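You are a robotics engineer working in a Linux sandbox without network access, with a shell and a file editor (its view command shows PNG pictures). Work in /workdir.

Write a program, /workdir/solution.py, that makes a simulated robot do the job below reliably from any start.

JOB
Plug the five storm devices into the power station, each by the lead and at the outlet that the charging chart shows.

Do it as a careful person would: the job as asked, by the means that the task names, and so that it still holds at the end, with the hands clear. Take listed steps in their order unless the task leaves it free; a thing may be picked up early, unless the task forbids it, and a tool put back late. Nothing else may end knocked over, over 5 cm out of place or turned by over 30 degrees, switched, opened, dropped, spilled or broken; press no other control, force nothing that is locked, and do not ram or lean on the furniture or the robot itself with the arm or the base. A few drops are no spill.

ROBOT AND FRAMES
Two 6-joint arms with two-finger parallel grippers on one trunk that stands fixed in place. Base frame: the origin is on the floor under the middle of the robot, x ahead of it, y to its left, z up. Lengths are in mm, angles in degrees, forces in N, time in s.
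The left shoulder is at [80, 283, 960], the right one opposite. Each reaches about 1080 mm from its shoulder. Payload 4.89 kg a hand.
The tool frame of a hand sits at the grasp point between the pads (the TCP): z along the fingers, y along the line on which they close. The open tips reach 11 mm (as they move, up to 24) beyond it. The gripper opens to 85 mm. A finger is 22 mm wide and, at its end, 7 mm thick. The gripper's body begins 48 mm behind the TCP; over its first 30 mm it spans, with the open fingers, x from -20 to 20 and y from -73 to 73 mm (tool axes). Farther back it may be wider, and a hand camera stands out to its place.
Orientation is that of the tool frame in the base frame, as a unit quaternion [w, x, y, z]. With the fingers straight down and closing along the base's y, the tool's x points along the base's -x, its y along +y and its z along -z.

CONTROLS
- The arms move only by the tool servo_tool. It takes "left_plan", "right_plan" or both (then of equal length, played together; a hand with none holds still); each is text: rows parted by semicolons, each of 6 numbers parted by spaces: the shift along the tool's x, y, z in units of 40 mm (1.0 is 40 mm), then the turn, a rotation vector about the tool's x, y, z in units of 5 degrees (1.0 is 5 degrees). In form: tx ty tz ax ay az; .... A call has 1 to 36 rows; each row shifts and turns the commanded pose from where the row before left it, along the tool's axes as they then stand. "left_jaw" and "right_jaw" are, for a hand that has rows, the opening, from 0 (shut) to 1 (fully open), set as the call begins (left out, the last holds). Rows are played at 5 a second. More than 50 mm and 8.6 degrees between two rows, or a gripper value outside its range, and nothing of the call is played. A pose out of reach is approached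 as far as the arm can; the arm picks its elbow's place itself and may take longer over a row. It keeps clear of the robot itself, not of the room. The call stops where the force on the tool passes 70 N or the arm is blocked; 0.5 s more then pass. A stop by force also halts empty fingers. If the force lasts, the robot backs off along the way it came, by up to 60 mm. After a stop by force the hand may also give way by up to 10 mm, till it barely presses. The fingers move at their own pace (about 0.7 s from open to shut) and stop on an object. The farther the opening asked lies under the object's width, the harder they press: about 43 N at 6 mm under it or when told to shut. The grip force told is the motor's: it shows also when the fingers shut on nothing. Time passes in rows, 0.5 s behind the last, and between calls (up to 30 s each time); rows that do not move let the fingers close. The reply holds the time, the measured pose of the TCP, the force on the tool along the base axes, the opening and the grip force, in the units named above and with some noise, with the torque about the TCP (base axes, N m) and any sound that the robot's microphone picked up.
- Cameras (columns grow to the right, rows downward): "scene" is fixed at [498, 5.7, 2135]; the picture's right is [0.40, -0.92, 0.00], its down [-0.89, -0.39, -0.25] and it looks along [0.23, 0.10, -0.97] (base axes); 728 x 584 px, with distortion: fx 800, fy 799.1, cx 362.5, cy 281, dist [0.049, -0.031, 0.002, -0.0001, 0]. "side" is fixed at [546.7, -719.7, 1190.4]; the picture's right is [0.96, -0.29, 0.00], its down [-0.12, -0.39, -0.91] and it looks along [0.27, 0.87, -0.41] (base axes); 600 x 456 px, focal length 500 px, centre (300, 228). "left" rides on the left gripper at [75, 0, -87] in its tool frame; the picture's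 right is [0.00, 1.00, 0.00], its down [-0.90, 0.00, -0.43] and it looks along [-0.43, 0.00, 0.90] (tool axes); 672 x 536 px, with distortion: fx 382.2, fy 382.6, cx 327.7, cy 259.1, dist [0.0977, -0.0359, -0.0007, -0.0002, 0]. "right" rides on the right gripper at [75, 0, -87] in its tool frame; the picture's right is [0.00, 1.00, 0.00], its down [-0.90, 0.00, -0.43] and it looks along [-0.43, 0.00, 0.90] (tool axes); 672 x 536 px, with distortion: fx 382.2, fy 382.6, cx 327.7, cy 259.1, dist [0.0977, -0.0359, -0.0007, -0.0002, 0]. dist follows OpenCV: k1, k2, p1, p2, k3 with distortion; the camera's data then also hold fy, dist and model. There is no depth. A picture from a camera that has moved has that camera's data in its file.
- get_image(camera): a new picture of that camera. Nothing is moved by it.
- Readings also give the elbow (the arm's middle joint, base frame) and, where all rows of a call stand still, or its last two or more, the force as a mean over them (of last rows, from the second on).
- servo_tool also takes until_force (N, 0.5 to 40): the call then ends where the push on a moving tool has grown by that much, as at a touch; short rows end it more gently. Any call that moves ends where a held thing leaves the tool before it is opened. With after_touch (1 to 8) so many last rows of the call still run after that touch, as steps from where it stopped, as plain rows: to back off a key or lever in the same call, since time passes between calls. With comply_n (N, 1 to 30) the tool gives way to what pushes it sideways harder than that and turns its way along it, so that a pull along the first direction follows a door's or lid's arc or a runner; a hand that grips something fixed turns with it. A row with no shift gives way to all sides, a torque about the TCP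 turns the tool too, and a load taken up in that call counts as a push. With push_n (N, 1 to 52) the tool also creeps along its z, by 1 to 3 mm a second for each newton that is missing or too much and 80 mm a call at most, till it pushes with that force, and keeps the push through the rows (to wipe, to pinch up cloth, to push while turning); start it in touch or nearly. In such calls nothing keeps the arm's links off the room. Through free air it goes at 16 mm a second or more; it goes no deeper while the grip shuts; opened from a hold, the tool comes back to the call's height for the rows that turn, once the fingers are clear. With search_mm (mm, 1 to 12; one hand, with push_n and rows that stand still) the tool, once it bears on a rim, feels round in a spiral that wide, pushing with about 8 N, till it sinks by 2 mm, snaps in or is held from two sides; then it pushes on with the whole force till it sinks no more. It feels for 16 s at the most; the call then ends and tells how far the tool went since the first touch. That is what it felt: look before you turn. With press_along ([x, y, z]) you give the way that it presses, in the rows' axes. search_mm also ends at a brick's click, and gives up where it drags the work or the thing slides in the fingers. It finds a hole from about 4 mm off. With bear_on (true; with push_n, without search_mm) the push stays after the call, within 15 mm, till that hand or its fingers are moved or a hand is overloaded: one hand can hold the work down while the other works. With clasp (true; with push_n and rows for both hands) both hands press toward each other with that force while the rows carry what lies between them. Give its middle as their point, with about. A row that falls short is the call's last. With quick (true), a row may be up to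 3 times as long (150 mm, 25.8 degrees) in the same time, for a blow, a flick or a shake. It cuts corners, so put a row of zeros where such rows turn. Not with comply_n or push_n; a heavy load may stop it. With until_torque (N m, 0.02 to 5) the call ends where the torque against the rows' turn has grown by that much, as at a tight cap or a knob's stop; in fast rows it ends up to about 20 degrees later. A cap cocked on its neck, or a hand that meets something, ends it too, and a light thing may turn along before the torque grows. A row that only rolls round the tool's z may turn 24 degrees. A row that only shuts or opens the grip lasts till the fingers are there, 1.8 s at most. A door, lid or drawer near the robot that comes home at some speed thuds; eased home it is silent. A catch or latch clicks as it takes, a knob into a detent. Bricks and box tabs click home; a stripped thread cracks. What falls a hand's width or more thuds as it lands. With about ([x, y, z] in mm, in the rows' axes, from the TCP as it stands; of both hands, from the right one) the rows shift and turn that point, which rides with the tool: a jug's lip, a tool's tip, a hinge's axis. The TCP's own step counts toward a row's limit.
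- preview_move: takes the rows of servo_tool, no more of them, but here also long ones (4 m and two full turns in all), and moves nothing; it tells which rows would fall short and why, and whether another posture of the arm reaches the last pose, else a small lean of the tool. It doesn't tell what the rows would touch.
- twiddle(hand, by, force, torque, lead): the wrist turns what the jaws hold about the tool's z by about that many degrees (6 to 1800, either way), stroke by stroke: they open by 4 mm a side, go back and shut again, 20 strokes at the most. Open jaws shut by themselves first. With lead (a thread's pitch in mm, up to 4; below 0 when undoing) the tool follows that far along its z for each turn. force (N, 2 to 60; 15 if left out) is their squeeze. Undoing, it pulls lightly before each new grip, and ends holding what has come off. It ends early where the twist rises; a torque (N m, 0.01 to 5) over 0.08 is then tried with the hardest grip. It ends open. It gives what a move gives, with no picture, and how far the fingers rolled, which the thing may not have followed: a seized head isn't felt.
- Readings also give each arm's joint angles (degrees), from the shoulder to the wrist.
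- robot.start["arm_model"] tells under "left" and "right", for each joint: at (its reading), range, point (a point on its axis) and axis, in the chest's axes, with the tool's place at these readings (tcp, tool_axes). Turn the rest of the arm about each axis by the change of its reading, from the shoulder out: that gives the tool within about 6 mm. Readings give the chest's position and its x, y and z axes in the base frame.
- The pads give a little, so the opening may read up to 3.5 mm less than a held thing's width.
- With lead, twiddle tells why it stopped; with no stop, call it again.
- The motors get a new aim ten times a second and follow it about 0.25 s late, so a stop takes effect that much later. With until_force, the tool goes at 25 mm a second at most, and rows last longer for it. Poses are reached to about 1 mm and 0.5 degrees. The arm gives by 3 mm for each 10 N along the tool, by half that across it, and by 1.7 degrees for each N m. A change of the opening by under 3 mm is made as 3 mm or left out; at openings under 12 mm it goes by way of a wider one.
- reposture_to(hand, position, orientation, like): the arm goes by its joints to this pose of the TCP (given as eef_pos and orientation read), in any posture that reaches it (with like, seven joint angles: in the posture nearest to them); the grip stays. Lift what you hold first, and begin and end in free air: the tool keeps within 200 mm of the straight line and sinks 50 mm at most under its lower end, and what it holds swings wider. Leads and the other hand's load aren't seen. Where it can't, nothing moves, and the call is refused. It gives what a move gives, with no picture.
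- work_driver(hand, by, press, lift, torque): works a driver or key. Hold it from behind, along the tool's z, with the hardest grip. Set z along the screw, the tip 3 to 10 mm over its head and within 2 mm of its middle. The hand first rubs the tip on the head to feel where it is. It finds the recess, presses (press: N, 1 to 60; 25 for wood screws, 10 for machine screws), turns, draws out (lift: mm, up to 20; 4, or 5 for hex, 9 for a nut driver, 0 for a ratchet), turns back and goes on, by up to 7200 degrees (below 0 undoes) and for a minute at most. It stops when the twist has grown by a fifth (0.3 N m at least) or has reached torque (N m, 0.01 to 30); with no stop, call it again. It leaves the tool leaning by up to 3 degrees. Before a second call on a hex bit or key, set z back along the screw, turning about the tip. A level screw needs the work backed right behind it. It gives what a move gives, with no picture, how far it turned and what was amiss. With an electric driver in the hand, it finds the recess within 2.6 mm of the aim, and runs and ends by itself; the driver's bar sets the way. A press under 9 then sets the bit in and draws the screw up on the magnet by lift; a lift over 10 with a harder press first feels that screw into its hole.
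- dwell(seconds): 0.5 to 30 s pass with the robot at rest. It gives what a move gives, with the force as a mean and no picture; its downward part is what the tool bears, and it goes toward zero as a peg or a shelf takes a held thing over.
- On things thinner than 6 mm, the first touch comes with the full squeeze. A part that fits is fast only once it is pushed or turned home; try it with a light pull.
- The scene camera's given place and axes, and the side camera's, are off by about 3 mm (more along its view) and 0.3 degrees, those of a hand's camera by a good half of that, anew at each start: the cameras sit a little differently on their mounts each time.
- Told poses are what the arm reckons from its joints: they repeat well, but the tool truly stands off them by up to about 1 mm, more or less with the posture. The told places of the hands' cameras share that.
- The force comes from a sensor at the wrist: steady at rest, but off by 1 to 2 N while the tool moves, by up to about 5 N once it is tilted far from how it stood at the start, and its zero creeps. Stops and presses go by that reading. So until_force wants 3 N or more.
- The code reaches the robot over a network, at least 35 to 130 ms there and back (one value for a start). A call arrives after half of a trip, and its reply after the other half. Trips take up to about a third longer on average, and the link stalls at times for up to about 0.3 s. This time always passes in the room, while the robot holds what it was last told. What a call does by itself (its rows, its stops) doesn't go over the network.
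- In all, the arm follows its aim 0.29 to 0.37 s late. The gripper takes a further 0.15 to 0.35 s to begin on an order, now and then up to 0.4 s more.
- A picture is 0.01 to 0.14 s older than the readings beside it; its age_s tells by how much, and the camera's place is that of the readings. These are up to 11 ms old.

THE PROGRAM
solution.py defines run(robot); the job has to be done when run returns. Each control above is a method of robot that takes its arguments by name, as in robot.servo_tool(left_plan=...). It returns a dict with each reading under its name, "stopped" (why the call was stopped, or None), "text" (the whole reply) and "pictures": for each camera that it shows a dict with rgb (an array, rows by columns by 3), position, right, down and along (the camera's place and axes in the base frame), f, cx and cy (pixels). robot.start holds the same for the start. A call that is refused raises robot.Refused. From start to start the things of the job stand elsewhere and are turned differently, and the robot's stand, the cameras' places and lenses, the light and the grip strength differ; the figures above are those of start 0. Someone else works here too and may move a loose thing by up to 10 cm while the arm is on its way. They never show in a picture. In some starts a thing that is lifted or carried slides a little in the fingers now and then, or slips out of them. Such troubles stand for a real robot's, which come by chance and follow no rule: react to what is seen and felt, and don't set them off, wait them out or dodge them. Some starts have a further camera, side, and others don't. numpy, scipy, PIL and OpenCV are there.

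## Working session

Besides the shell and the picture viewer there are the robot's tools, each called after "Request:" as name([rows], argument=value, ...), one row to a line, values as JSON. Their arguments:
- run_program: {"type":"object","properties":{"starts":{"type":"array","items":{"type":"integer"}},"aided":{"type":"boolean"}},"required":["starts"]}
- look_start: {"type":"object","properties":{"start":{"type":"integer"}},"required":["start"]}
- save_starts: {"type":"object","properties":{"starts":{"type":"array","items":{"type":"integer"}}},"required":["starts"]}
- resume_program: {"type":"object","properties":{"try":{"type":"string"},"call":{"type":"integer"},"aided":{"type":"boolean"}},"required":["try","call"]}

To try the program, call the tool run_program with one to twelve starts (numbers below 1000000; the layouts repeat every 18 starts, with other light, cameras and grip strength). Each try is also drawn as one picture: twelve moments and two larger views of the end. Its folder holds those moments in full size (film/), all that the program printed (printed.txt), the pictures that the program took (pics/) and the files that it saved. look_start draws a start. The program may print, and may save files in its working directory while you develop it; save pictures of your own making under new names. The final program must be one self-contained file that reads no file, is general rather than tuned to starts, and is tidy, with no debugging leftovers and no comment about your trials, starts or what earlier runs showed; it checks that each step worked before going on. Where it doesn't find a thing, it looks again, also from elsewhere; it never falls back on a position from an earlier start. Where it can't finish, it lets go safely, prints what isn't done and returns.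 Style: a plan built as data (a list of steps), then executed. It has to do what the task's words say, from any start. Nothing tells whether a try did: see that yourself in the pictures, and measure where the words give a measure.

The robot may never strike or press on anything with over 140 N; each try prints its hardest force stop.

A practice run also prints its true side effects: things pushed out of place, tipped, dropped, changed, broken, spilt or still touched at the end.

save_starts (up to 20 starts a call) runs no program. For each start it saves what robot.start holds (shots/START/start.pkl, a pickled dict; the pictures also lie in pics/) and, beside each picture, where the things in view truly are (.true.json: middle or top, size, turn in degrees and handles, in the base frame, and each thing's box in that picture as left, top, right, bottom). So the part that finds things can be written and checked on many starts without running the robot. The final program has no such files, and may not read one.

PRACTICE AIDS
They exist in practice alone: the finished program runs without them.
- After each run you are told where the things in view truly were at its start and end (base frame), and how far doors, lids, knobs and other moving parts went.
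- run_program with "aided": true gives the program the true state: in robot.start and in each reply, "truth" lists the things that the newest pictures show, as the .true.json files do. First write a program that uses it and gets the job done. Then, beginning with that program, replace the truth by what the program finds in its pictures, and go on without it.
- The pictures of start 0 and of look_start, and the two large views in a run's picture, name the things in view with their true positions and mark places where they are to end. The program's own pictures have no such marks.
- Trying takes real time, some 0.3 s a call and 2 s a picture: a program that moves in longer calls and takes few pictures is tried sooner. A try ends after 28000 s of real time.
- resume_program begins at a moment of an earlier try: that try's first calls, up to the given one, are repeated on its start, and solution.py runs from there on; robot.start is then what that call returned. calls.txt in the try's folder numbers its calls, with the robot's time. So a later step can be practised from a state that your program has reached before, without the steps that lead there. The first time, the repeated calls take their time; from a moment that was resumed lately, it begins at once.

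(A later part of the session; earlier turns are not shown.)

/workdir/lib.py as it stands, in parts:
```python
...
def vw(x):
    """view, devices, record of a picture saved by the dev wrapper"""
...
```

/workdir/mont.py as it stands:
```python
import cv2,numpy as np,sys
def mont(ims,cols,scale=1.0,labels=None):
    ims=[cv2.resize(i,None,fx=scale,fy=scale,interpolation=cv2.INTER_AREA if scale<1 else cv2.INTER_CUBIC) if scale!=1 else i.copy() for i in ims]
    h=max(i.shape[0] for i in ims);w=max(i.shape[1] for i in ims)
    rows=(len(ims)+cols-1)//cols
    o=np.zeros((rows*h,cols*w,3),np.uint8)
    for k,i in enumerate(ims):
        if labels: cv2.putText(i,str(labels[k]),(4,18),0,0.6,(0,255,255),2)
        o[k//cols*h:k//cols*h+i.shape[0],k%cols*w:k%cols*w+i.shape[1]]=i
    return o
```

```bash
cd /workdir; cat src/b_view.py src/e_grip.py; cat dev_tail.py lg.py build.sh
```

```text
# ---------------------------------------------------------------- pictures

TABLE_TINT = np.array([135, 160, 180], np.float32) / 255


class Lens:
    """The geometry of one picture; shift corrects the camera's told place."""

    def __init__(self, picture, shift=0.0):
        self.origin = np.array(picture["position"], float) + shift
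        self.axes = np.array([picture["right"], picture["down"], picture["along"]], float)
        self.focal = np.array([picture["f"], picture.get("fy", picture["f"])], float)
        self.centre = np.array([picture["cx"], picture["cy"]], float)
        self.dist = np.array(picture.get("dist", np.zeros(5)), float)

    def project(self, points):
        local = (np.asarray(points, float) - self.origin) @ self.axes.T
        depth = np.maximum(local[..., 2], 1e-3)
        x, y = np.clip(local[..., 0] / depth, -1.3, 1.3), np.clip(local[..., 1] / depth, -1.3, 1.3)
        k1, k2, p1, p2, k3 = self.dist
        r = x * x + y * y
        gain = 1 + r * (k1 + r * (k2 + r * k3))
        bent = np.stack([x * gain + 2 * p1 * x * y + p2 * (r + 2 * x * x),
                         y * gain + p1 * (r + 2 * y * y) + 2 * p2 * x * y], -1)
        return bent * self.focal + self.centre

    def sample(self, image, points, outside=0.0):
        """The values of a one-channel image where the points show."""
        pixels = np.moveaxis(self.project(points)[..., ::-1], -1, 0)
        return map_coordinates(image, pixels, order=1, cval=outside)

    def unfold(self, image, points):
        """The image redrawn over a two-dimensional grid of points."""
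        pixels = self.project(points).astype(np.float32)
        return cv2.remap(image, pixels[..., 0], pixels[..., 1], cv2.INTER_LINEAR)


class View(Lens):
    """A hand camera's picture of the table, with a soft mask for each colour that matters."""

    def __init__(self, picture, shift, table, jaws_open):
        super().__init__(picture, shift)
        self.table = table
        raw = cv2.GaussianBlur(picture["rgb"].astype(np.float32) / 255, (0, 0), 0.6) + 0.004
        rows, columns = np.indices(raw.shape[:2])
        down, across = (rows - self.centre[1]) / self.focal[1], np.abs(columns - self.centre[0]) / self.focal[0]
        free = down < 0.11
        self.rgb = raw * TABLE_TINT / self._table_colour(raw[free])
        if jaws_open:
            free |= (across < 0.35) & (down < 0.55)
        self.free = free.astype(np.float32)
        self.masks = self._colour_masks()

    @staticmethod
    def _table_colour(pixels):
        red, green, blue = pixels[::7].T
        pale_blue = (red > 0.5 * blue) & (red < 0.97 * blue) & (green > red) & (blue > 0.2)
        return np.median(pixels[::7][pale_blue] if pale_blue.mean() > 0.1 else pixels, axis=0)

    def _colour_masks(self):
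        hue, saturation, value = cv2.split(cv2.cvtColor(self.rgb, cv2.COLOR_RGB2HSV))

        def tint(middle, half, vivid):
            off = np.abs(wrapped(hue - middle))
            return ramp(off, half + 3, half - 3) * ramp(saturation, vivid - 0.07, vivid + 0.07)

        def warmth(rgb):
            return np.log(rgb[..., 0] / rgb[..., 2])

        pale = ramp(saturation, 0.42, 0.32) * ramp(value, 0.28, 0.38)
        ground = np.where(pale[..., None] > 0.5, self.rgb, TABLE_TINT)[::4, ::4]
        ground = cv2.medianBlur(np.clip(ground * 170, 1, 255).astype(np.uint8), 25).astype(np.float32) / 170
        ground = cv2.resize(ground, self.rgb.shape[1::-1])
        neutral = pale * ramp(warmth(self.rgb) - warmth(TABLE_TINT), 0.08, 0.15) * ramp(saturation, 0.24, 0.16)
        whiter = np.minimum(np.log(self.rgb[..., 0] / ground[..., 0]) + 0.06, 2 * (warmth(self.rgb) - warmth(ground)))
        white = pale * ramp(whiter, 0.11, 0.24) * ramp(saturation, 0.26, 0.18)
        masks = {
            "red": tint(355, 18, 0.42) * ramp(value, 0.16, 0.24),
            "orange": tint(28, 15, 0.42) * ramp(value, 0.3, 0.4),
            "green": tint(135, 28, 0.42) * ramp(value, 0.16, 0.24),
            "blue": tint(220, 13, 0.56) * ramp(value, 0.28, 0.36),
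            "teal": tint(190, 14, 0.42) * ramp(value, 0.18, 0.26),
            "dark": ramp(value, 0.42, 0.30),
            "white": white,
            "neutral": neutral,
            "table": pale * (1 - neutral) * ramp(np.abs(hue - 208), 40, 28),
        }
        return {name: mask.astype(np.float32) for name, mask in masks.items()}

    def leads(self, but=None):
        """The mask of all leads, or of all but one."""
        return np.max([self.masks[colour] for colour in LEAD_COLOURS if colour != but], axis=0)

    def without(self, mask, corners):
        """The mask, wiped where the box with these corners shows."""
        mask = mask.copy()
        pixels = self.project(corners[(corners - self.origin) @ self.axes[2] > 20])
        if len(pixels) >= 3:
            cv2.fillConvexPoly(mask, cv2.convexHull(np.round(pixels).astype(np.int32)), 0.0)
        return mask

    def open_ground(self, devices):
        """The mask of what is hidden neither by the fingers nor by a device or a plug in it."""
        mask = self.free
        for device in devices:
            for near, far, right, left, top in device.boxes():
                mask = self.without(mask, device.at(lattice((near - 1, far + 40), (right - 2, left + 2), (0, top + 2))))
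            for index in device.taken:
                _, left, height = device.kind.sockets[index]
                mask = self.without(mask, device.at(lattice((-34, 0), (-11, 11), (-7, 7)) + [0, left, height]))
        return mask


def mount_error(picture, tcp, axes):
    """How far the camera truly sits from its told place (tool axes), by the open pads' edges."""
    edges = (((-7, 42.6, 12.3), (7, 42.6, 12.3), (0, -0.6, 1)),      # each: from, to, towards the bright side
             ((-11, 42.6, -13), (-11, 42.6, 6), (-1, -0.6, 0)),
             ((11, 44.1, -21), (11, 44.1, 8), (0, 1, 0)))
    mirrors = (np.array([1, 1, 1]), np.array([1, -1, 1]))
    points = np.vstack([np.linspace(a, b, 14) * m for a, b, _ in edges for m in mirrors])
    across = 0.45 * np.vstack([np.tile(n * m, (14, 1)) for _, _, n in edges for m in mirrors])
    lens = Lens(picture)
    grey = cv2.GaussianBlur(np.sqrt(picture["rgb"].astype(np.float32).mean(2)), (0, 0), 0.8)

    def contrast(errors):
        seen = points - np.atleast_2d(errors)[:, None]
        bright, dim = (lens.sample(grey, tcp + (seen + side * across) @ axes.T) for side in (1, -1))
        return (bright - dim).mean(1)

    coarse = lattice(np.arange(-6, 6.1, 0.75), np.arange(-5, 5.1, 0.6), np.arange(-9, 9.1, 1.0))
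    error, score = climb(lambda e: contrast(e)[0], coarse[np.argmax(contrast(coarse))], (0.4, 0.4, 0.4), 0.02)
    return error if score > 1.5 else None


# ---------------------------------------------------------------- ways to hold a plug

GAP = 4         # between each pad and the plug as the fingers come down


@dataclass(frozen=True)
class Grip:
    """Where along a plug the pads take it, how the hand leans, and how near the table they come."""
    ahead: float
    tilt: float
    low: float
    turn: float = 0.0

    def pose(self, plug):
        rise = self.low + 11 * np.sin(np.radians(abs(self.tilt)))
        return Pose(plug.at([self.ahead, 0, rise]), wrapped(plug.yaw + self.turn), self.tilt)

    def at_socket(self, device, index, depth=0.0):
        """The pose that holds the plug in line with the socket; at depth 0 it is home."""
        kind = device.kind.sockets[index][0]
        foot = device.socket(index) + (depth - BODY / 2) * heading(device.yaw) - kind.height / 2 * UP
        return self.pose(Plug("", kind, foot, device.yaw))


DEEP = Grip(-4, 15, 1.0)
SHALLOW = Grip(-4, 8, 4.3)      # passes over a lead that lies beside the plug


class Clutter:
    """The leads that lie about a plug, as one view shows them. Amounts are in square mm."""

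    def __init__(self, view, plug, devices):
        self.view, self.plug = view, plug
        half = plug.width / 2 + 2
        body = plug.at(lattice((-BODY / 2 - 3, BODY / 2 + 3), (-half, half), (0, 20 if plug.on_edge else 14)))
        tail = plug.at(lattice((-BODY / 2 - 20, 0), (-7, 7), (0, 8)))
        pin = plug.at(lattice((BODY / 2 - 1, BODY / 2 + plug.kind.pin + 3), (-half, half), (0, 10)))
        masks = {colour: view.masks[colour] for colour in LEAD_COLOURS}
        masks[plug.colour] = view.without(view.without(masks[plug.colour], body), tail)
        masks["white"] = view.without(masks["white"], pin)
        ground = view.open_ground(devices)
        self.leads = np.max(list(masks.values()), axis=0) * ground
        self.bare = view.masks["table"] * ground

    def amount(self, back, front, aside, height=3):
        zone = lattice(np.arange(back, front + 0.1), np.arange(-aside, aside + 0.1), [height])
        return self.view.sample(self.leads, self.plug.at(zone)).sum()

    def on_top(self):
        return self.amount(-BODY / 2, BODY / 2, self.plug.width / 2 - 2, height=12)

    def against(self):
        return self.amount(-BODY / 2, BODY / 2, self.plug.width / 2 + 3)

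    def in_the_way(self, grip):
        """How much of other leads the pads would meet or shut in."""
        aside = self.plug.width / 2 + GAP + (9 if grip.low < 4 else 1)
        return self.amount(grip.ahead - 13, grip.ahead + 13, aside)

    def clear_places(self, yaws):
        """Where the plug could be laid instead, the clearest and nearest first."""
        plug = self.plug
        feet = plug.foot + lattice(np.arange(-100, 101, 5), np.arange(-100, 101, 5), [0])
        zone = lattice(np.arange(-20, 23, 3), np.arange(-24, 25, 3), [2])
        weight = 9 * np.where(np.abs(zone[:, 1]) < plug.kind.width / 2 + GAP + 3, 1, 0.15)
        costs = [(1 - self.view.sample(self.bare, feet[:, None] + zone @ level_axes(yaw))) @ weight
                 + 0.3 * np.linalg.norm(feet - plug.foot, axis=1) + 0.5 * abs(wrapped(yaw - plug.yaw)) for yaw in yaws]
        for rank in np.argsort(np.concatenate(costs)):
            yield replace(plug, foot=feet[rank % len(feet)], yaw=yaws[rank // len(feet)])


# ================================================================ development only
import pickle as _pk, time as _time, sys as _sys
np.set_printoptions(suppress=True,linewidth=250,precision=1)
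class _Spy:
    def __init__(s,robot): s.robot=robot; s.start=robot.start; s.Refused=robot.Refused; s.last=robot.start; s.read={k:v for k,v in robot.start.items() if k!='pictures'}; s.n=0; s.calls=0; s.truth=None
    def servo_tool(s,**kw):
        r=s.robot.servo_tool(**kw); s.calls+=1; s.read={k:v for k,v in r.items() if k!='pictures'}
        ex=[l for l in r['text'].split('\n') if not l.startswith(('t:','left_','right_','chest','left joints','right joints'))]
        h='left' if 'left_plan' in kw else 'right'
        ex=[l[:70] for l in ex if not ('until_force' in kw and l.startswith('stopped') and 'touch' in l)]
        if ex: _log('   !',f'#{s.calls}',h,ex,'F',r[h+'_wrist_force'],'at',r[h+'_eef_pos'])
        return r
    def get_image(s,camera):
        r=s.robot.get_image(camera=camera); s.calls+=1; s.n+=1
        f=_sys._getframe(1); names=[]
        while f: names.append(f.f_code.co_name); f=f.f_back
        tag=next((n for n in names if n in ('check_cameras','feel_table','survey','locate','sight','watch','insert','is_plugged','press_home','grasp','read_chart')),'pic')
        s.truth=r.get('truth'); job=_S.get('job')
        _pk.dump(dict(pic=r['pictures'][camera],read=s.read,truth=s.truth,table=job.table,mount={a.side:a.mount for a in job.arms},
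                      devices=[(d.kind.name,d.foot,d.yaw,d.taken) for d in job.devices.values()]),open(f'p{s.n:03d}_{tag}.pkl','wb'))
        return r
    def __getattr__(s,n):
        s.calls+=1; return getattr(s.robot,n)
_S={}
_logf=open('log.txt','w')
def _log(*a): print(*a,file=_logf,flush=True)
def _fmt(x):
    if isinstance(x,Plug): return f"<{x.colour} {x.kind.name}{' EDGE' if x.on_edge else ''} {x.foot[:2]} {x.yaw:.0f} fit {x.fit:.2f}>"
    if isinstance(x,Device): return f"<{x.kind.name} {x.foot[:2]} {x.yaw:.1f}>"
    if isinstance(x,Hold): return f"<hold {x.arm.side} open {x.arm.opening} F {x.arm.force}>"
    if isinstance(x,Arm): return x.side
    if isinstance(x,Grip): return f"grip({x.ahead},{x.tilt},{x.low},{x.turn})"
    if isinstance(x,(DeviceKind,PlugKind)): return x.name
    if isinstance(x,Clutter): return f"<clutter top {x.on_top():.0f} against {x.against():.0f} deep {x.in_the_way(DEEP):.0f} shallow {x.in_the_way(SHALLOW):.0f}>"
    if isinstance(x,(View,Pose)): return ''
    if isinstance(x,(tuple,list)): return ' '.join(map(_fmt,x))
    return str(x)
def _wrap(name,show_args=True):
    f=getattr(Job,name,None)
    if f is None: return
    def g(self,*a,**k):
        spy=_S['spy']
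        if name=='connect':
            _log(f"== {_fmt(a)} #{spy.calls} t {spy.read['t']}")
            _pk.dump(dict(table=self.table,mount=[x.mount for x in self.arms],devices=[(d.kind.name,d.foot,d.yaw,d.taken) for d in self.devices.values()],
                 loose={c:[(p.kind.name,p.foot,p.yaw,p.on_edge,p.fit) for p in P] for c,P in self.loose.items()}),open(f's{spy.calls:04d}.pkl','wb'))
        if name=='press_home': _S['curve']=[]
        r=f(self,*a,**k)
        _log(f"  {name} {_fmt(a) if show_args else ''} -> {_fmt(r)} [#{spy.calls} p{spy.n}]")
        if name=='press_home': _log('     '+' '.join(_S.pop('curve')))
        if name=='survey': _log('     '+_fmt(list(self.devices.values()))+'\n     '+_fmt(list(self.loose.values())))
        if name=='feel_table': _log('     table',self.table,self.arms[0].force,[x.mount for x in self.arms])
        if name=='grasp' and r is None: _log('     opening',a[0].opening)
        if name in ('connect','seat'): _S.setdefault('sum',[]).append((name,r))
        if name in ('rake','shift','press_home','survey','grasp','flip'): _S.setdefault(name,[]).append(bool(r))
        return r
    setattr(Job,name,g)
for _n in ('feel_table','survey','seat','rake','shift','grasp','lay_down','is_plugged','flip'): _wrap(_n)
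for _n in ('locate','sight','watch','press_home','insert','connect'): _wrap(_n,False)
_move=Arm.move
def _m(self,*p,**k):
    r=_move(self,*p,**k)
    if 'curve' in _S:
        m=self.measured(); _S['curve'].append(f"{m.tip[0]:.1f}({self.force[0]:.0f},{self.force[1]:.0f},{self.force[2]:.0f}){'*' if 'snap' in self.heard else ''}")
    elif 'until_force' in k: _log('     touch',not r,self.measured().tip,self.force)
    elif _sys._getframe(1).f_code.co_name=='set_fingers' and k.get('opening')==0: _log('     shut',self.opening,self.force)
    return r
Arm.move=_m
_init=Job.__init__
def _i(self,robot): _init(self,robot); _S['job']=self
Job.__init__=_i
def _restore(job,path):
    d=_pk.load(open(path,'rb')); job.table=d['table']
    for a,m in zip(job.arms,d['mount']): a.mount=m
    for n,f,y,t in d['devices']:
        k=[k for k in DEVICES if k.name==n][0]; job.devices[k]=Device(k,f,y,t)
    for c,P in d['loose'].items(): job.loose[c]=[Plug(c,{'wide':WIDE,'narrow':NARROW,'round':ROUND}[k],f,y,e,fit) for k,f,y,e,fit in P]
_run=run
def run(robot):
    _S['spy']=spy=_Spy(robot); t0=_time.time()
    (globals().get('experiment') or _run)(spy)
    print('connected',''.join('1' if r else '0' for n,r in _S.get('sum',[]) if n=='connect'),{k:''.join('01'[x] for x in _S[k]) for k in ('rake','shift','grasp','press_home','survey','flip') if k in _S},'t',spy.read['t'],'pics',spy.n,'wall',round(_time.time()-t0))
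import sys,re
# lg.py RUN [from_marker [to_marker]] : compact log
L=open(f'runs/{sys.argv[1]}/log.txt').read().split('\n')
full='-f' in sys.argv; a=[x for x in sys.argv[2:] if x!='-f']
on=not a
for l in L:
    if a and a[0] in l and l.startswith('=='): on=True
    elif on and len(a)>1 and a[1] in l and l.startswith('=='): break
    if not on: continue
    if not full:
        if re.match(r"\s+(! #\d+ \w+ \['(heard: snap'\]|stopped in row \d+ \(\w+ hand\): the force on the tool changed)|touch|shut|locate  -> <|insert  -> True|is_plugged.*True|connect  -> True|press_home  -> True|lay_down|seat .*True|sight  -> <)",l): continue
    l=re.sub(r'<power station[^>]*> \d ->','->',l); l=re.sub(r'\s+',' ',l).replace('[ ','[')
    if l.lstrip().startswith('grasp'): l=re.sub(r'<\w+ (wide|narrow|round)[^>]*> ','',l)
    if re.match(r' ?\d+\.\d\(',l):
        P=re.findall(r'(\d+\.\d)\((-?\d+),(-?\d+),(-?\d+)\)(\*?)',l)
        if P[-1][4] and not full: l=f' OK peak {max(-int(p[1]) for p in P)} touch {next((p[0] for p in P if int(p[1])<-3),0)} end '+'{}({},{},{})'.format(*P[-1][:4])
        else: l=' '+' '.join('{}({},{},{}){}'.format(*p) for p in P if int(p[1])<-1 and (full or P.index(p)%2==len(P)%2-1 or p is P[-1] or P.index(p)%2==1))
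    if not full and re.match(r' ?(press_home|insert|connect) -> ',l): continue
    if not full and l.startswith(' <'): continue
    print(l[:330])
#!/bin/bash
# build.sh [final|dev] [experiment.py]
cd /workdir
if [ "$1" = final ]; then cat src/[a-z]_*.py > solution.py; else cat src/[a-z]_*.py dev_tail.py $2 > solution.py; fi
python -m py_compile solution.py && wc -l solution.py
```

```bash
cd /workdir; cat src/c_find.py; cat sh.py crop.py t_ins.py lib.py; ls runs | tail -20
```

```text
# ---------------------------------------------------------------- finding devices and sockets


def device_pattern(kind):
    """What shows where around a device: (points in its own axes, mask, weight)."""
    half, top = kind.width / 2, kind.height
    along, rise = np.linspace(-half + 5, half - 5, 9), np.linspace(5, top - 6, 3)
    beside = lattice([0], [-half - 6, -half - 2, half + 2, half + 6], rise)
    ahead = lattice([-9, -4], along, [0])
    pattern = [(ahead, "table", 0.3), (ahead, kind.colour, -0.3)]
    if kind is STATION:
        ends = lattice([-1], [-half + 2, -half + 6, half - 6, half - 2], rise)
        return pattern + [(lattice([0], along * 0.85, [4, 8, 34, 54]), "dark", 0.22),
                          (ends, "teal", 0.48), (beside, "teal", -0.15)]
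    face = np.vstack([lattice([0], along, [3.5, 7, top - 6]), lattice([0], [-half + 2, half - 2], rise)])
    pattern.append((beside, kind.colour, -0.4))
    if kind is WALKIE:
        return pattern + [(face, "dark", 0.45), (lattice([48], [-17, 17], [50, 65, 80]), "green", 0.25)]
    return pattern + [(face, kind.colour, 0.7)]


def device_score(views, pattern, places, yaw):
    """For each place (x, y), how well the views agree with the pattern: 1 at best."""
    feet = np.column_stack([places, np.full(len(places), views[0].table)])
    total = np.zeros(len(feet))
    for local, colour, weight in pattern:
        points = feet[:, None] + local @ level_axes(yaw)
        shown = seen = 0.0
        for view in views:
            free = view.sample(view.free, points)
            free = free * ramp(np.abs(points[..., 1] - view.origin[1]), 330, 60)
            shown, seen = shown + free * view.sample(view.masks[colour], points), seen + free
        total += weight * (shown / (seen + 0.02)).mean(1)
    return total


def find_device(views, kind, places):
    """The device of this kind that stands at one of the places or near it, or None."""
    pattern = device_pattern(kind)
    scores = device_score(views, pattern, places, 0)
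    around = lattice(np.arange(-12, 13, 3), np.arange(-15, 16, 3))
    trials = []
    for _ in range(3):
        start = places[np.argmax(scores)]
        scores[np.linalg.norm(places - start, axis=1) < 22] = -1
        for yaw in (-24, -16, -9, -4, 0, 4, 9, 16, 24):
            near = device_score(views, pattern, start + around, yaw)
            trials.append((near.max(), *(start + around[np.argmax(near)]), yaw))
    (x, y, yaw), score = climb(lambda p: device_score(views, pattern, p[None, :2], p[2])[0],
                               max(trials)[1:], (2, 2, 3), 0.3)
    if score < 0.55 or abs(yaw) > 50:
        return None
    return Device(kind, np.array([x, y, views[0].table]), yaw)


def shows_an_end(view, station):
    """Whether one of the station's teal ends shows where it should: then its outlets are counted right."""
    ends = (station.at(lattice([-1], side * (STATION.width / 2 - np.arange(2, 7)), (15, 30, 45, 60))) for side in (1, -1))
    return max(view.sample(view.masks["teal"], end).mean() for end in ends) > 0.4


def align_face(view, device):
    """The device, set exactly on the edge that its face makes with the table."""
    along = np.linspace(-1, 1, 25) * (device.kind.width / 2 - 7)
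    root = np.sqrt(view.rgb)

    def colours(points):
        return np.stack([view.sample(root[..., i], points) for i in range(3)], -1)

    face = np.median(colours(device.at(lattice([0], along, [6, 9]))), axis=0)
    table = np.median(colours(device.at(lattice([-6, -3], along, [0]))), axis=0)
    leads = view.leads(but="white" if device.kind is FAN else device.kind.colour)
    trials = lattice(np.arange(-8, 8.1, 0.25), np.arange(-9, 9.1, 0.5))
    depths = trials[:, :1] - np.tan(np.radians(trials[:, 1:])) * along

    def line(offset):
        return device.at(np.stack([depths + offset, 0 * depths + along, 0 * depths], -1))

    step = colours(line(0.8)) - colours(line(-0.8))
    step *= (view.sample(view.free, line(0)) * (1 - view.sample(leads, line(-1.5))))[..., None]
    if device.kind is FAN:
        strength = (step[..., 0] - step[..., 2]).mean(1)
    else:
        strength = (step @ (face - table)).mean(1)
    depth, turn = trials[np.argmax(strength)]
    return replace(device, foot=device.at([depth, 0, 0]), yaw=device.yaw + turn)


def socket_picture(kind, face_colour, scale):
    """What an empty socket looks like from the front."""
    width, height = kind.rim
    up, left = np.meshgrid(*[np.arange(-round(size * scale), round(size * scale) + 1) / scale
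                             for size in (height / 2 + 2, width / 2 + 1.6)], indexing="ij")
    if kind is ROUND:
        outside = np.hypot(up, left) - width / 2
    else:
        outside = np.maximum(np.abs(up) - height / 2, np.abs(left) - width / 2)
    picture = np.where(outside[..., None] > 0, face_colour, np.where(outside[..., None] > -0.7, 0.6, 0.1))
    return cv2.GaussianBlur(picture.astype(np.float32), (0, 0), 0.4 * scale)


def find_socket(view, device, index, reach):
    """The device, moved so that this socket lies where it is seen; None where it isn't."""
    kind, left, height = device.kind.sockets[index]
    scale = 5
    ups, lefts = (np.arange(-round(size * scale), round(size * scale) + 1) / scale
                  for size in (kind.rim[1] / 2 + 2 + reach[1], kind.rim[0] / 2 + 1.6 + reach[0]))
    up, across = np.meshgrid(height + ups, left + lefts, indexing="ij")
    patch = view.unfold(view.rgb, device.at(np.stack([0 * up, across, up], -1)))
    middle = patch[:, len(lefts) // 2 - 3 * scale:len(lefts) // 2 + 3 * scale]
    sample = socket_picture(kind, np.median(middle.reshape(-1, 3), axis=0), scale)
    match = cv2.matchTemplate(patch, sample, cv2.TM_CCOEFF_NORMED)
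    row, column = np.unravel_index(np.argmax(match), match.shape)
    if match[row, column] < 0.55:
        return None
    seen = device.at([0, left + lefts[column + sample.shape[1] // 2], height + ups[row + sample.shape[0] // 2]])
    ray = seen - view.origin
    socket = view.origin + ray * (device.socket(index)[2] - view.origin[2]) / ray[2]
    device = replace(device, foot=device.foot + socket - device.socket(index))
    return device if device.kind is not STATION or shows_an_end(view, device) else None


# ---------------------------------------------------------------- finding plugs


def plug_outline(points, pose, size, rounding, slant):
    """How much of each point (x, y) a plug covers, seen along the slant (shift per mm of height)."""
    ahead, left = heading(pose[2])[:2], heading(pose[2] + 90)[:2]
    offset = points - pose[:2] - slant * size[1] / 2
    aside = np.array([-slant[1], slant[0]]) / (np.linalg.norm(slant) + 1e-6)
    ways = np.array([ahead, left, aside, (ahead + left) / 2 ** 0.5, (ahead - left) / 2 ** 0.5])
    extent = (np.abs(ways @ np.array([ahead, left, slant]).T) @ (np.array([BODY, *size]) / 2 - rounding)
              + rounding * np.hypot(1, ways @ slant) + 1e-3)
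    extent[2] += 99 * (not aside.any())
    body = (np.abs(offset @ ways.T) - extent).max(1)
    behind = -(offset @ ahead) - BODY / 2
    radius = np.interp(behind, (0, 10, 11), (3.7, 2.5, 2.0)) * np.hypot(1, left @ slant)
    tail = np.maximum(np.abs(offset @ left) - radius, np.abs(behind - 9) - 11)
    return ramp(np.minimum(body, tail), 0.7, -0.7)


def fit_plug(view, colour, ground, start, kinds, edge_too):
    """The plug that best explains the colour around the start (x, y, yaw)."""
    level = view.table + 6
    points = start[:2] + lattice(np.arange(-44, 44.1, 0.9), np.arange(-44, 44.1, 0.9))
    local = (points - start[:2]) @ level_axes(start[2])[:2, :2].T
    points = points[(np.abs(local[:, 0]) < 44) & (np.abs(local[:, 1]) < 15 + 0.4 * np.abs(local[:, 0]))]
    spots = np.column_stack([points, np.full(len(points), level)])
    known = view.sample(ground, spots) * (1 - 0.7 * view.sample(view.leads(but=colour), spots))
    evidence = (2 * view.sample(view.masks[colour], spots) - 1) * known
    slant = (start[:2] - view.origin[:2]) / (view.origin[2] - level)
    points = points + 6 * slant
    shapes = [(kind, False) for kind in kinds] + [(kind, True) for kind in kinds if edge_too and kind is not ROUND]

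    def cover(pose, kind, on_edge):
        size = np.array([kind.height, kind.width] if on_edge else [kind.width, kind.height], float)
        size[0] *= (view.origin[2] - level) / (view.origin[2] - view.table - size[1] + kind.rounding)
        return plug_outline(points, pose, size, kind.rounding, slant)

    def best(shape, begin, steps):
        return (*climb(lambda p: cover(p, *shape) @ evidence, begin, steps, 0.15), shape)

    pose, _, _ = max((best(shapes[0], start + [0, 0, turn], (3, 3, 10)) for turn in (0, 180)), key=lambda r: r[1])
    pose, score, (kind, on_edge) = max((best(shape, pose, (1, 1, 3)) for shape in shapes), key=lambda r: r[1])
    inside = cover(pose, kind, on_edge)
    around = np.clip(plug_outline(points, pose, np.array([kind.width + 9, kind.height]), 1, slant) - inside, 0, 1)
    around /= around.sum() + 1
    fit = score / (0.5 * inside @ known + 0.5 * inside.sum() + 1) - around @ np.maximum(evidence, 0)
    plug = Plug(colour, kind, np.array([*pose[:2], view.table]), wrapped(pose[2]), on_edge, fit)
    if colour == "white":
        flanks = (plug.at(lattice(np.arange(-16, 17, 2), side * np.arange(12, 28, 2), [0])) for side in (1, -1))
        plug.fit *= ramp(min(view.sample(view.masks["table"], flank).mean() for flank in flanks), 0.1, 0.35)
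    return plug


def find_plugs(view, colour, kinds, devices, centre, reach, edge_too=False):
    """The plugs of this colour that lie on the table within reach (along x, along y) of the centre."""
    ground = view.open_ground(devices)
    xs, ys = (centre[i] + np.arange(-reach[i], reach[i]) for i in (0, 1))
    plane = np.stack(np.meshgrid(xs, ys, view.table + 6, indexing="ij"), -1)[:, :, 0]
    mask = (view.unfold(view.masks[colour] * ground, plane) > 0.5).astype(np.uint8)
    thick = cv2.morphologyEx(mask, cv2.MORPH_OPEN, cv2.getStructuringElement(cv2.MORPH_ELLIPSE, (7, 7)))
    count, labels, stats, _ = cv2.connectedComponentsWithStats(thick)
    plugs = []
    for label in range(1, count):
        if not 70 < stats[label, cv2.CC_STAT_AREA] < 1600:
            continue
        blob = plane[labels == label][:, :2]
        middle = blob.mean(0)
        near = plane[(mask > 0) & (np.linalg.norm(plane[..., :2] - middle, axis=-1) < 30)][:, :2]
        axis = np.linalg.svd(near - middle, full_matrices=False)[2][0]
        start = np.array([*middle, np.degrees(np.arctan2(axis[1], axis[0]))])
        plugs.append(fit_plug(view, colour, ground, start, kinds, edge_too))
    return distinct([plug for plug in plugs if plug.fit > 0.45])


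def distinct(plugs):
    """The best of each group of sightings of one plug, the best first."""
    kept = []
    for plug in sorted(plugs, key=lambda p: -p.fit):
        if all(np.linalg.norm(plug.foot - other.foot) > 16 for other in kept):
            kept.append(plug)
    return kept



def shows_plug(view, colour, device, index):
    """Whether a plug of this colour sticks out of the socket."""
    kind, left, height = device.kind.sockets[index]
    back = lattice(np.arange(-26, -15), np.arange(-3, 3.1), [kind.height / 2]) + [0, left, height]
    return view.sample(view.masks[colour], device.at(back)).mean() > 0.5
import sys,glob
from geo import *; from mont import mont
run,cols,scale=sys.argv[1],int(sys.argv[2]),float(sys.argv[3]); ids=[int(a) for a in sys.argv[4:]]
ims=[];lab=[]
for x in sorted(glob.glob(f'runs/{run}/p[0-9]*.pkl')):
    if int(x.split('/p')[-1][:3]) in ids:
        ims.append(np.ascontiguousarray(load(x)['pic']['rgb'][::-1,::-1,::-1]));lab.append(x.split('/')[-1][:-4])
cv2.imwrite('v/a.png',mont(ims,cols,scale,lab))
from lib import *
import sys
# crop.py RUN size zoom ids... : crops around the plug nearest to the camera's foot (watch) or the gap (insert)
run,size,zoom=sys.argv[1],int(sys.argv[2]),float(sys.argv[3]); ims=[];lab=[]
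for a in sys.argv[4:]:
    r,n=(a.split(':') if ':' in a else (run,a))
    v,D,d=vw(f'runs/{r}/p{int(n):03d}'); im=d['pic']['rgb'][...,::-1]
    if d['read'][hand_of(d)+'_opening']<80: c=(328,335)
    else:
        foot=v.origin+v.axes[2]*(746-v.origin[2])/v.axes[2][2]; foot=0.3*foot+0.7*np.r_[v.origin[:2],746]
        T=[t for t in d['truth'] or [] if 'plug' in t['name']]
        c=v.project(min((np.array(t['centre'],float) for t in T),key=lambda c:np.linalg.norm(c-foot)) if T else foot)
    ims.append(cv2.resize(cv2.getRectSubPix(np.ascontiguousarray(im),(size,size),tuple(map(float,c)))[::-1,::-1],None,fx=zoom,fy=zoom,interpolation=cv2.INTER_CUBIC)); lab.append(a)
cv2.imwrite('v/a.png',mont(ims,max(1,int(1300/size/zoom)),1,lab))
from lib import *
import sys
# truth of held plug vs socket in the stand-off pictures
for run in sys.argv[1:]:
  for x in sorted(glob.glob(f'runs/{run}/p*_insert.pkl')):
    v,D,d=vw(x); h=hand_of(d); p,R=pose_of(d['read'],h); tip=p+23.5*R[:,2]
    T=[t for t in d['truth'] if 'plug' in t['name']]
    if not T: print(x[-15:-11],'no truth'); continue
    t=min(T,key=lambda t:np.linalg.norm(np.array(t['centre'])-tip))
    k,i=min(((k,i) for k in D for i in range(len(k.sockets))),key=lambda a:abs(D[a[0]].socket(a[1])[1]-tip[1]))
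    TD=[true_dev(u) for u in d['truth'] if u['name']==k.name]
    s=(TD[0] if TD else D[k])
    print(x[-15:-11],h[0],t['name'],k.name.split()[-1],i+1,'plug-socket',level_axes(s.yaw)@(t['centre']-s.socket(i)),'yaw',round(t['yaw']+90-s.yaw),'tilt',t['tilt'],'| dev est err',(D[k].foot-s.foot)[:2] if TD else None,round(D[k].yaw-s.yaw,1),'size',t['size'])
import glob,pickle,os,time
for _f in sorted(glob.glob('/workdir/src/[a-z]_*.py')): exec(compile(open(_f).read(),_f,'exec'))
from base import pose_of
from mont import mont
np.set_printoptions(suppress=True,linewidth=200,precision=1)
def load(f): return pickle.load(open(f,'rb'))
def hand_of(d): return min(('left','right'),key=lambda h:np.linalg.norm(np.array(d['read'][h+'_eef_pos'])-d['pic']['position']))
_cal={}
def calib(run,h):
    if (run,h) not in _cal:
        E=[]
        for x in sorted(glob.glob(run+'/p[0-9]*.pkl')):
            d=load(x)
            if hand_of(d)==h and d['read'][h+'_opening']>84 and d['pic']['rgb'].shape[1]==672:
                e=mount_error(d['pic'],*pose_of(d['read'],h))
                if e is not None: E.append(e)
                if len(E)>=3: break
        _cal[run,h]=np.median(E,0)
    return _cal[run,h]
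if os.path.exists('/workdir/cal.pkl'): _cal=load('/workdir/cal.pkl')
def savecal(): pickle.dump(_cal,open('/workdir/cal.pkl','wb'))
def view_of(x,cal=True):
    d=load(x); h=hand_of(d); e=calib(os.path.dirname(x),h)
    return View(d['pic'],pose_of(d['read'],h)[1]@e*cal,740.,d['read'][h+'_opening']>80),d
KINDS={'red':(WIDE,NARROW),'blue':(WIDE,NARROW),'green':(WIDE,NARROW),'white':(ROUND,),'orange':(ROUND,)}
def true_dev(t):
    k=[k for k in DEVICES if k.name==t['name']]
    if k: return Device(k[0],np.array([*t['centre'][:2],740.])-heading(t['yaw']+90)*k[0].depth/2,t['yaw']+90)
def vw(x):
    """view, devices, record of a picture saved by the dev wrapper"""
    if '/' not in x[5:] or not x.endswith('.pkl'): x=glob.glob(x+'*.pkl')[0]
    d=load(x); h=hand_of(d)
    v=View(d['pic'],pose_of(d['read'],h)[1]@d['mount'][h],d['table'],d['read'][h+'_opening']>80)
    D={}
    for n,f,y,t in d['devices']:
        k=[k for k in DEVICES if k.name==n][0]; D[k]=Device(k,f,y,t)
    return v,D,d
def bgr(v): return (np.clip(v.rgb[...,::-1],0,1)*255).astype(np.uint8).copy()
016_start7
017_start7
018_start7
019_start7
020_start11
020_start14
020_start15
020_start17
020_start30
020_start32
020_start5
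020_start9
021_start19
021_start34
022_start20
022_start21
022_start23
022_start27
022_start29
022_start33
```

```bash
cd /workdir; python lg.py 022_start23 | cut -c1-260; python t_ins.py 022_start23 | cut -c1-150
```

```text
 feel_table -> True [#11 p3]
 table 741.1 [-0.9 0.4 0.2] [array([-0.4, 0.3, -0.8]), array([-0.7, -0. , -3.6])]
 survey -> True [#23 p8]
== blue power station 1 #86 t 162.4
 watch -> <blue wide [826.6 134.7] 88 fit 0.88> [#91 p22]
 shift <blue wide [826.6 134.7] 88 fit 0.88> <clutter top 0 against 0 deep 0 shallow 0> -> False [#91 p22]
 rake <blue wide [826.6 134.7] 88 fit 0.88> -> None [#96 p22]
 watch -> <blue wide [807.3 134.5] 92 fit 0.88> [#99 p23]
 grasp left grip(-4,8,4.3,0.0) -> <hold left open 18.1 F [-0.1 0. 0.3]> [#105 p23]
 OK peak 16 touch 844.2 end 851.4(-10,0,4)
== red power station 0 #122 t 229.2
 watch -> <red wide [778. -117.5] -92 fit 0.79> [#126 p27]
 grasp right grip(4,4,4.3,0) -> <hold right open 18.1 F [0. 0.4 0.5]> [#133 p27]
 shift <red wide [778. -117.5] -92 fit 0.79> <clutter top 0 against 8 deep 99 shallow 38> -> True [#138 p27]
 watch -> <red wide [774.5 -162.1] -92 fit 0.85> [#141 p28]
 grasp left grip(-4,8,4.3,0.0) -> <hold left open 18.1 F [-0.5 0.2 0.9]> [#148 p28]
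 OK peak 24 touch 843.3 end 850.6(-18,1,1)
== green power station 2 #165 t 310.4
 watch -> <green wide [705.9 174.2] 93 fit 0.82> [#170 p32]
 grasp left grip(2,4,4.3,0) -> <hold left open 18.1 F [-0.9 0.2 1.1]> [#177 p32]
 shift <green wide [705.9 174.2] 93 fit 0.82> <clutter top 0 against 2 deep 59 shallow 21> -> True [#182 p32]
 watch -> <green wide [673.2 174.6] 94 fit 0.82> [#186 p33]
 grasp right grip(-4,8,4.3,0.0) -> <hold right open 18.1 F [0. -0.2 0.4]> [#192 p33]
 OK peak 14 touch 846.6 end 852.0(-10,-1,2)
== white power station 3 #207 t 401.5
 watch -> <white round [724.4 -347.8] -95 fit 0.73> [#211 p37]
 grasp right grip(-4,15,1.0,0.0) -> <hold right open 11.9 F [0.1 0.7 0.4]> [#217 p37]
 OK peak 19 touch 843.2 end 850.0(-18,-2,2)
== orange power station 4 #233 t 445.9
 watch -> <orange round [638.6 -6.2] 96 fit 0.81> [#237 p41]
 grasp right grip(-4,15,1.0,0.0) -> <hold right open 11.9 F [-0.1 -1.2 0. ]> [#243 p41]
 OK peak 13 touch 846.3 end 853.3(-13,-1,-2)
== blue power bank 0 #260 t 496.7
 watch -> <blue narrow [816.1 -386.3] -115 fit 0.83> [#265 p45]
 grasp right grip(-4,15,1.0,0.0) -> <hold right open 14.0 F [0.7 0.5 0.5]> [#271 p45]
 OK peak 10 touch 846.8 end 851.1(-9,0,0)
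== red weather radio 0 #285 t 539.9
 watch -> <red narrow [802.2 288.7] 65 fit 0.86> [#292 p50]
 grasp left grip(-4,15,1.0,0.0) -> <hold left open 14.0 F [-0.2 0.5 0. ]> [#298 p50]
 845.5(-5,0,0) 845.4(-10,0,2) 845.5(-19,2,3) 845.5(-24,2,3) 845.6(-28,3,4) 845.6(-37,4,8) 845.6(-41,4,9)
 watch -> <red narrow [803.6 290.6] 53 fit 0.85> [#320 p53]
 grasp left grip(-4,15,1.0,0.0) -> <hold left open 14.0 F [-0.2 -0.2 0.9]> [#326 p53]
 846.9(-8,-1,1) 846.9(-20,2,5) 846.8(-33,3,8) 847.4(-42,2,9)
 watch -> <red narrow [803.7 289.8] 48 fit 0.86> [#349 p56]
 grasp left grip(-4,15,1.0,0.0) -> <hold left open 14.0 F [-0.1 0.2 1. ]> [#355 p56]
 844.5(-2,1,0) 846.6(-10,2,2) 846.5(-20,2,4) 846.6(-34,5,7) 847.1(-42,4,9)
 watch -> <red narrow [803.6 289.4] 45 fit 0.85> [#378 p59]
 grasp left grip(-4,15,1.0,0.0) -> <hold left open 14.0 F [-0.9 -0.2 1.3]> [#384 p59]
 846.4(-10,2,2) 846.4(-20,3,6) 846.4(-33,4,8) 846.9(-42,4,10)
== green walkie-talkie 0 #402 t 756.9
 watch -> <green narrow [767.2 -395.1] -85 fit 0.85> [#409 p62]
 grasp right grip(-4,15,1.0,0.0) -> <hold right open 14.0 F [0.2 1.2 0.4]> [#415 p62]
 OK peak 15 touch 846.3 end 851.3(-11,0,0)
== white battery fan 0 #430 t 804.8
 watch -> <white round [763.9 245. ] 82 fit 0.79> [#436 p66]
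 grasp left grip(-8,4,4.3,0) -> <hold left open 11.9 F [-0.3 0.7 1. ]> [#442 p66]
 shift <white round [763.9 245. ] 82 fit 0.79> <clutter top 17 against 35 deep 58 shallow 21> <battery fan [864.2 339. ] 6.1> 0 -> True [#447 p66]
 watch -> <white round [794.3 237.3] 76 fit 0.87> [#450 p67]
 grasp left grip(-4,15,1.0,0.0) -> <hold left open 11.9 F [-0.7 0.4 0.5]> [#456 p67]
 OK peak 16 touch 839.7 end 848.9(-14,4,5)
== orange searchlight 0 #474 t 878.3
 watch -> <orange round [676.5 -402.6] -68 fit 0.73> [#482 p72]
 grasp right grip(-4,15,1.0,0.0) -> <hold right open 11.9 F [-0.1 1.5 1. ]> [#488 p72]
 OK peak 13 touch 843.5 end 850.5(-13,0,2)

p024 l blue wide plug station 2 plug-socket [-33.5   1.    0. ] yaw 0 tilt 90 | dev est err [-1.1  0.8] -0.2 size [18.0, 11.0, 47.0]
p029 l red wide plug station 1 plug-socket [-30.5   2.    1. ] yaw 0 tilt 94 | dev est err [-1.4  0.5] -0.2 size [18.0, 11.0, 47.0]
p034 r green wide plug station 3 plug-socket [-31.5   1.    1. ] yaw 1 tilt 90 | dev est err [-0.1  1.1] 0.3 size [18.0, 11.0, 47.0]
p038 r white round plug station 4 plug-socket [-30.5   1.   -1. ] yaw -1 tilt 94 | dev est err [0.2 0.9] -0.2 size [12.0, 12.0, 48.0]
p042 r orange round plug station 5 plug-socket [-34.5   1.    2. ] yaw 0 tilt 91 | dev est err [0.5 1.1] -0.2 size [12.0, 12.0, 48.0]
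p046 r blue narrow plug bank 1 plug-socket [-31.5  -0.    1. ] yaw -1 tilt 90 | dev est err [-0.9  0.3] 0.1 size [14.0, 10.0, 44.0]
p051 l red narrow plug radio 1 plug-socket [-33.  -0.   0.] yaw 0 tilt 87 | dev est err [-2.5 -0.4] -0.4 size [14.0, 10.0, 44.0]
p054 l red narrow plug radio 1 plug-socket [-34.   1.   2.] yaw -1 tilt 80 | dev est err [-2.1 -0.1] -0.9 size [14.0, 10.0, 44.0]
p057 l red narrow plug radio 1 plug-socket [-34.   1.   1.] yaw 0 tilt 79 | dev est err [-2.5 -0.3] -0.4 size [14.0, 10.0, 44.0]
p060 l red narrow plug radio 1 plug-socket [-34.   1.   2.] yaw 0 tilt 79 | dev est err [-2.4 -0.3] -0.4 size [14.0, 10.0, 44.0]
p063 r green narrow plug walkie-talkie 1 plug-socket [-34.   1.   2.] yaw -1 tilt 90 | dev est err [-1.7  0.4] -0.2 size [14.0, 10.0, 44.0]
p068 l white round plug fan 1 plug-socket [-37.3   1.6  -1. ] yaw 1 tilt 90 | dev est err [-3.  -0.3] 0.1 size [12.0, 12.0, 48.0]
p073 r orange round plug searchlight 1 plug-socket [-33.  -0.   1.] yaw -1 tilt 90 | dev est err [-1.7  0.1] 0.2 size [12.0, 12.0, 48.0]
```

```bash
cd /workdir; python crop.py 022_start23 200 2.1 50 51 53 54 56 57; python - <<'E'
from lib import *
for n in (50,51,53,54,56,57):
    v,D,d=vw(f'runs/022_start23/p{n:03d}')
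    print(n,[(t['name'],t['centre'],t['yaw'],t['tilt']) for t in d['truth'] if 'red narrow' in t['name'] or 'radio' in t['name']], d['read']['left_wrist_force'])
E
```

```text
50 [('red narrow plug', [803.0, 288.0, 746.0], -25.0, 87)] [0.0, 1.1, -0.4]
51 [('red narrow plug', [838.0, 170.0, 769.0], -90.0, 87), ('weather radio', [896.0, 195.0, 810.0], -90.0, 0)] [-0.6, 0.2, 0.1]
53 [('red narrow plug', [804.0, 290.0, 748.0], -37.0, 80)] [-0.4, 0.4, 0.1]
54 [('red narrow plug', [837.0, 171.0, 771.0], -91.0, 80), ('weather radio', [896.0, 195.0, 810.0], -90.0, 0)] [-0.9, 0.8, 0.9]
56 [('red narrow plug', [804.0, 289.0, 748.0], -42.0, 79)] [0.1, 0.5, -0.1]
57 [('red narrow plug', [837.0, 171.0, 770.0], -90.0, 79), ('weather radio', [896.0, 195.0, 810.0], -90.0, 0)] [-1.0, 0.1, 0.8]
```

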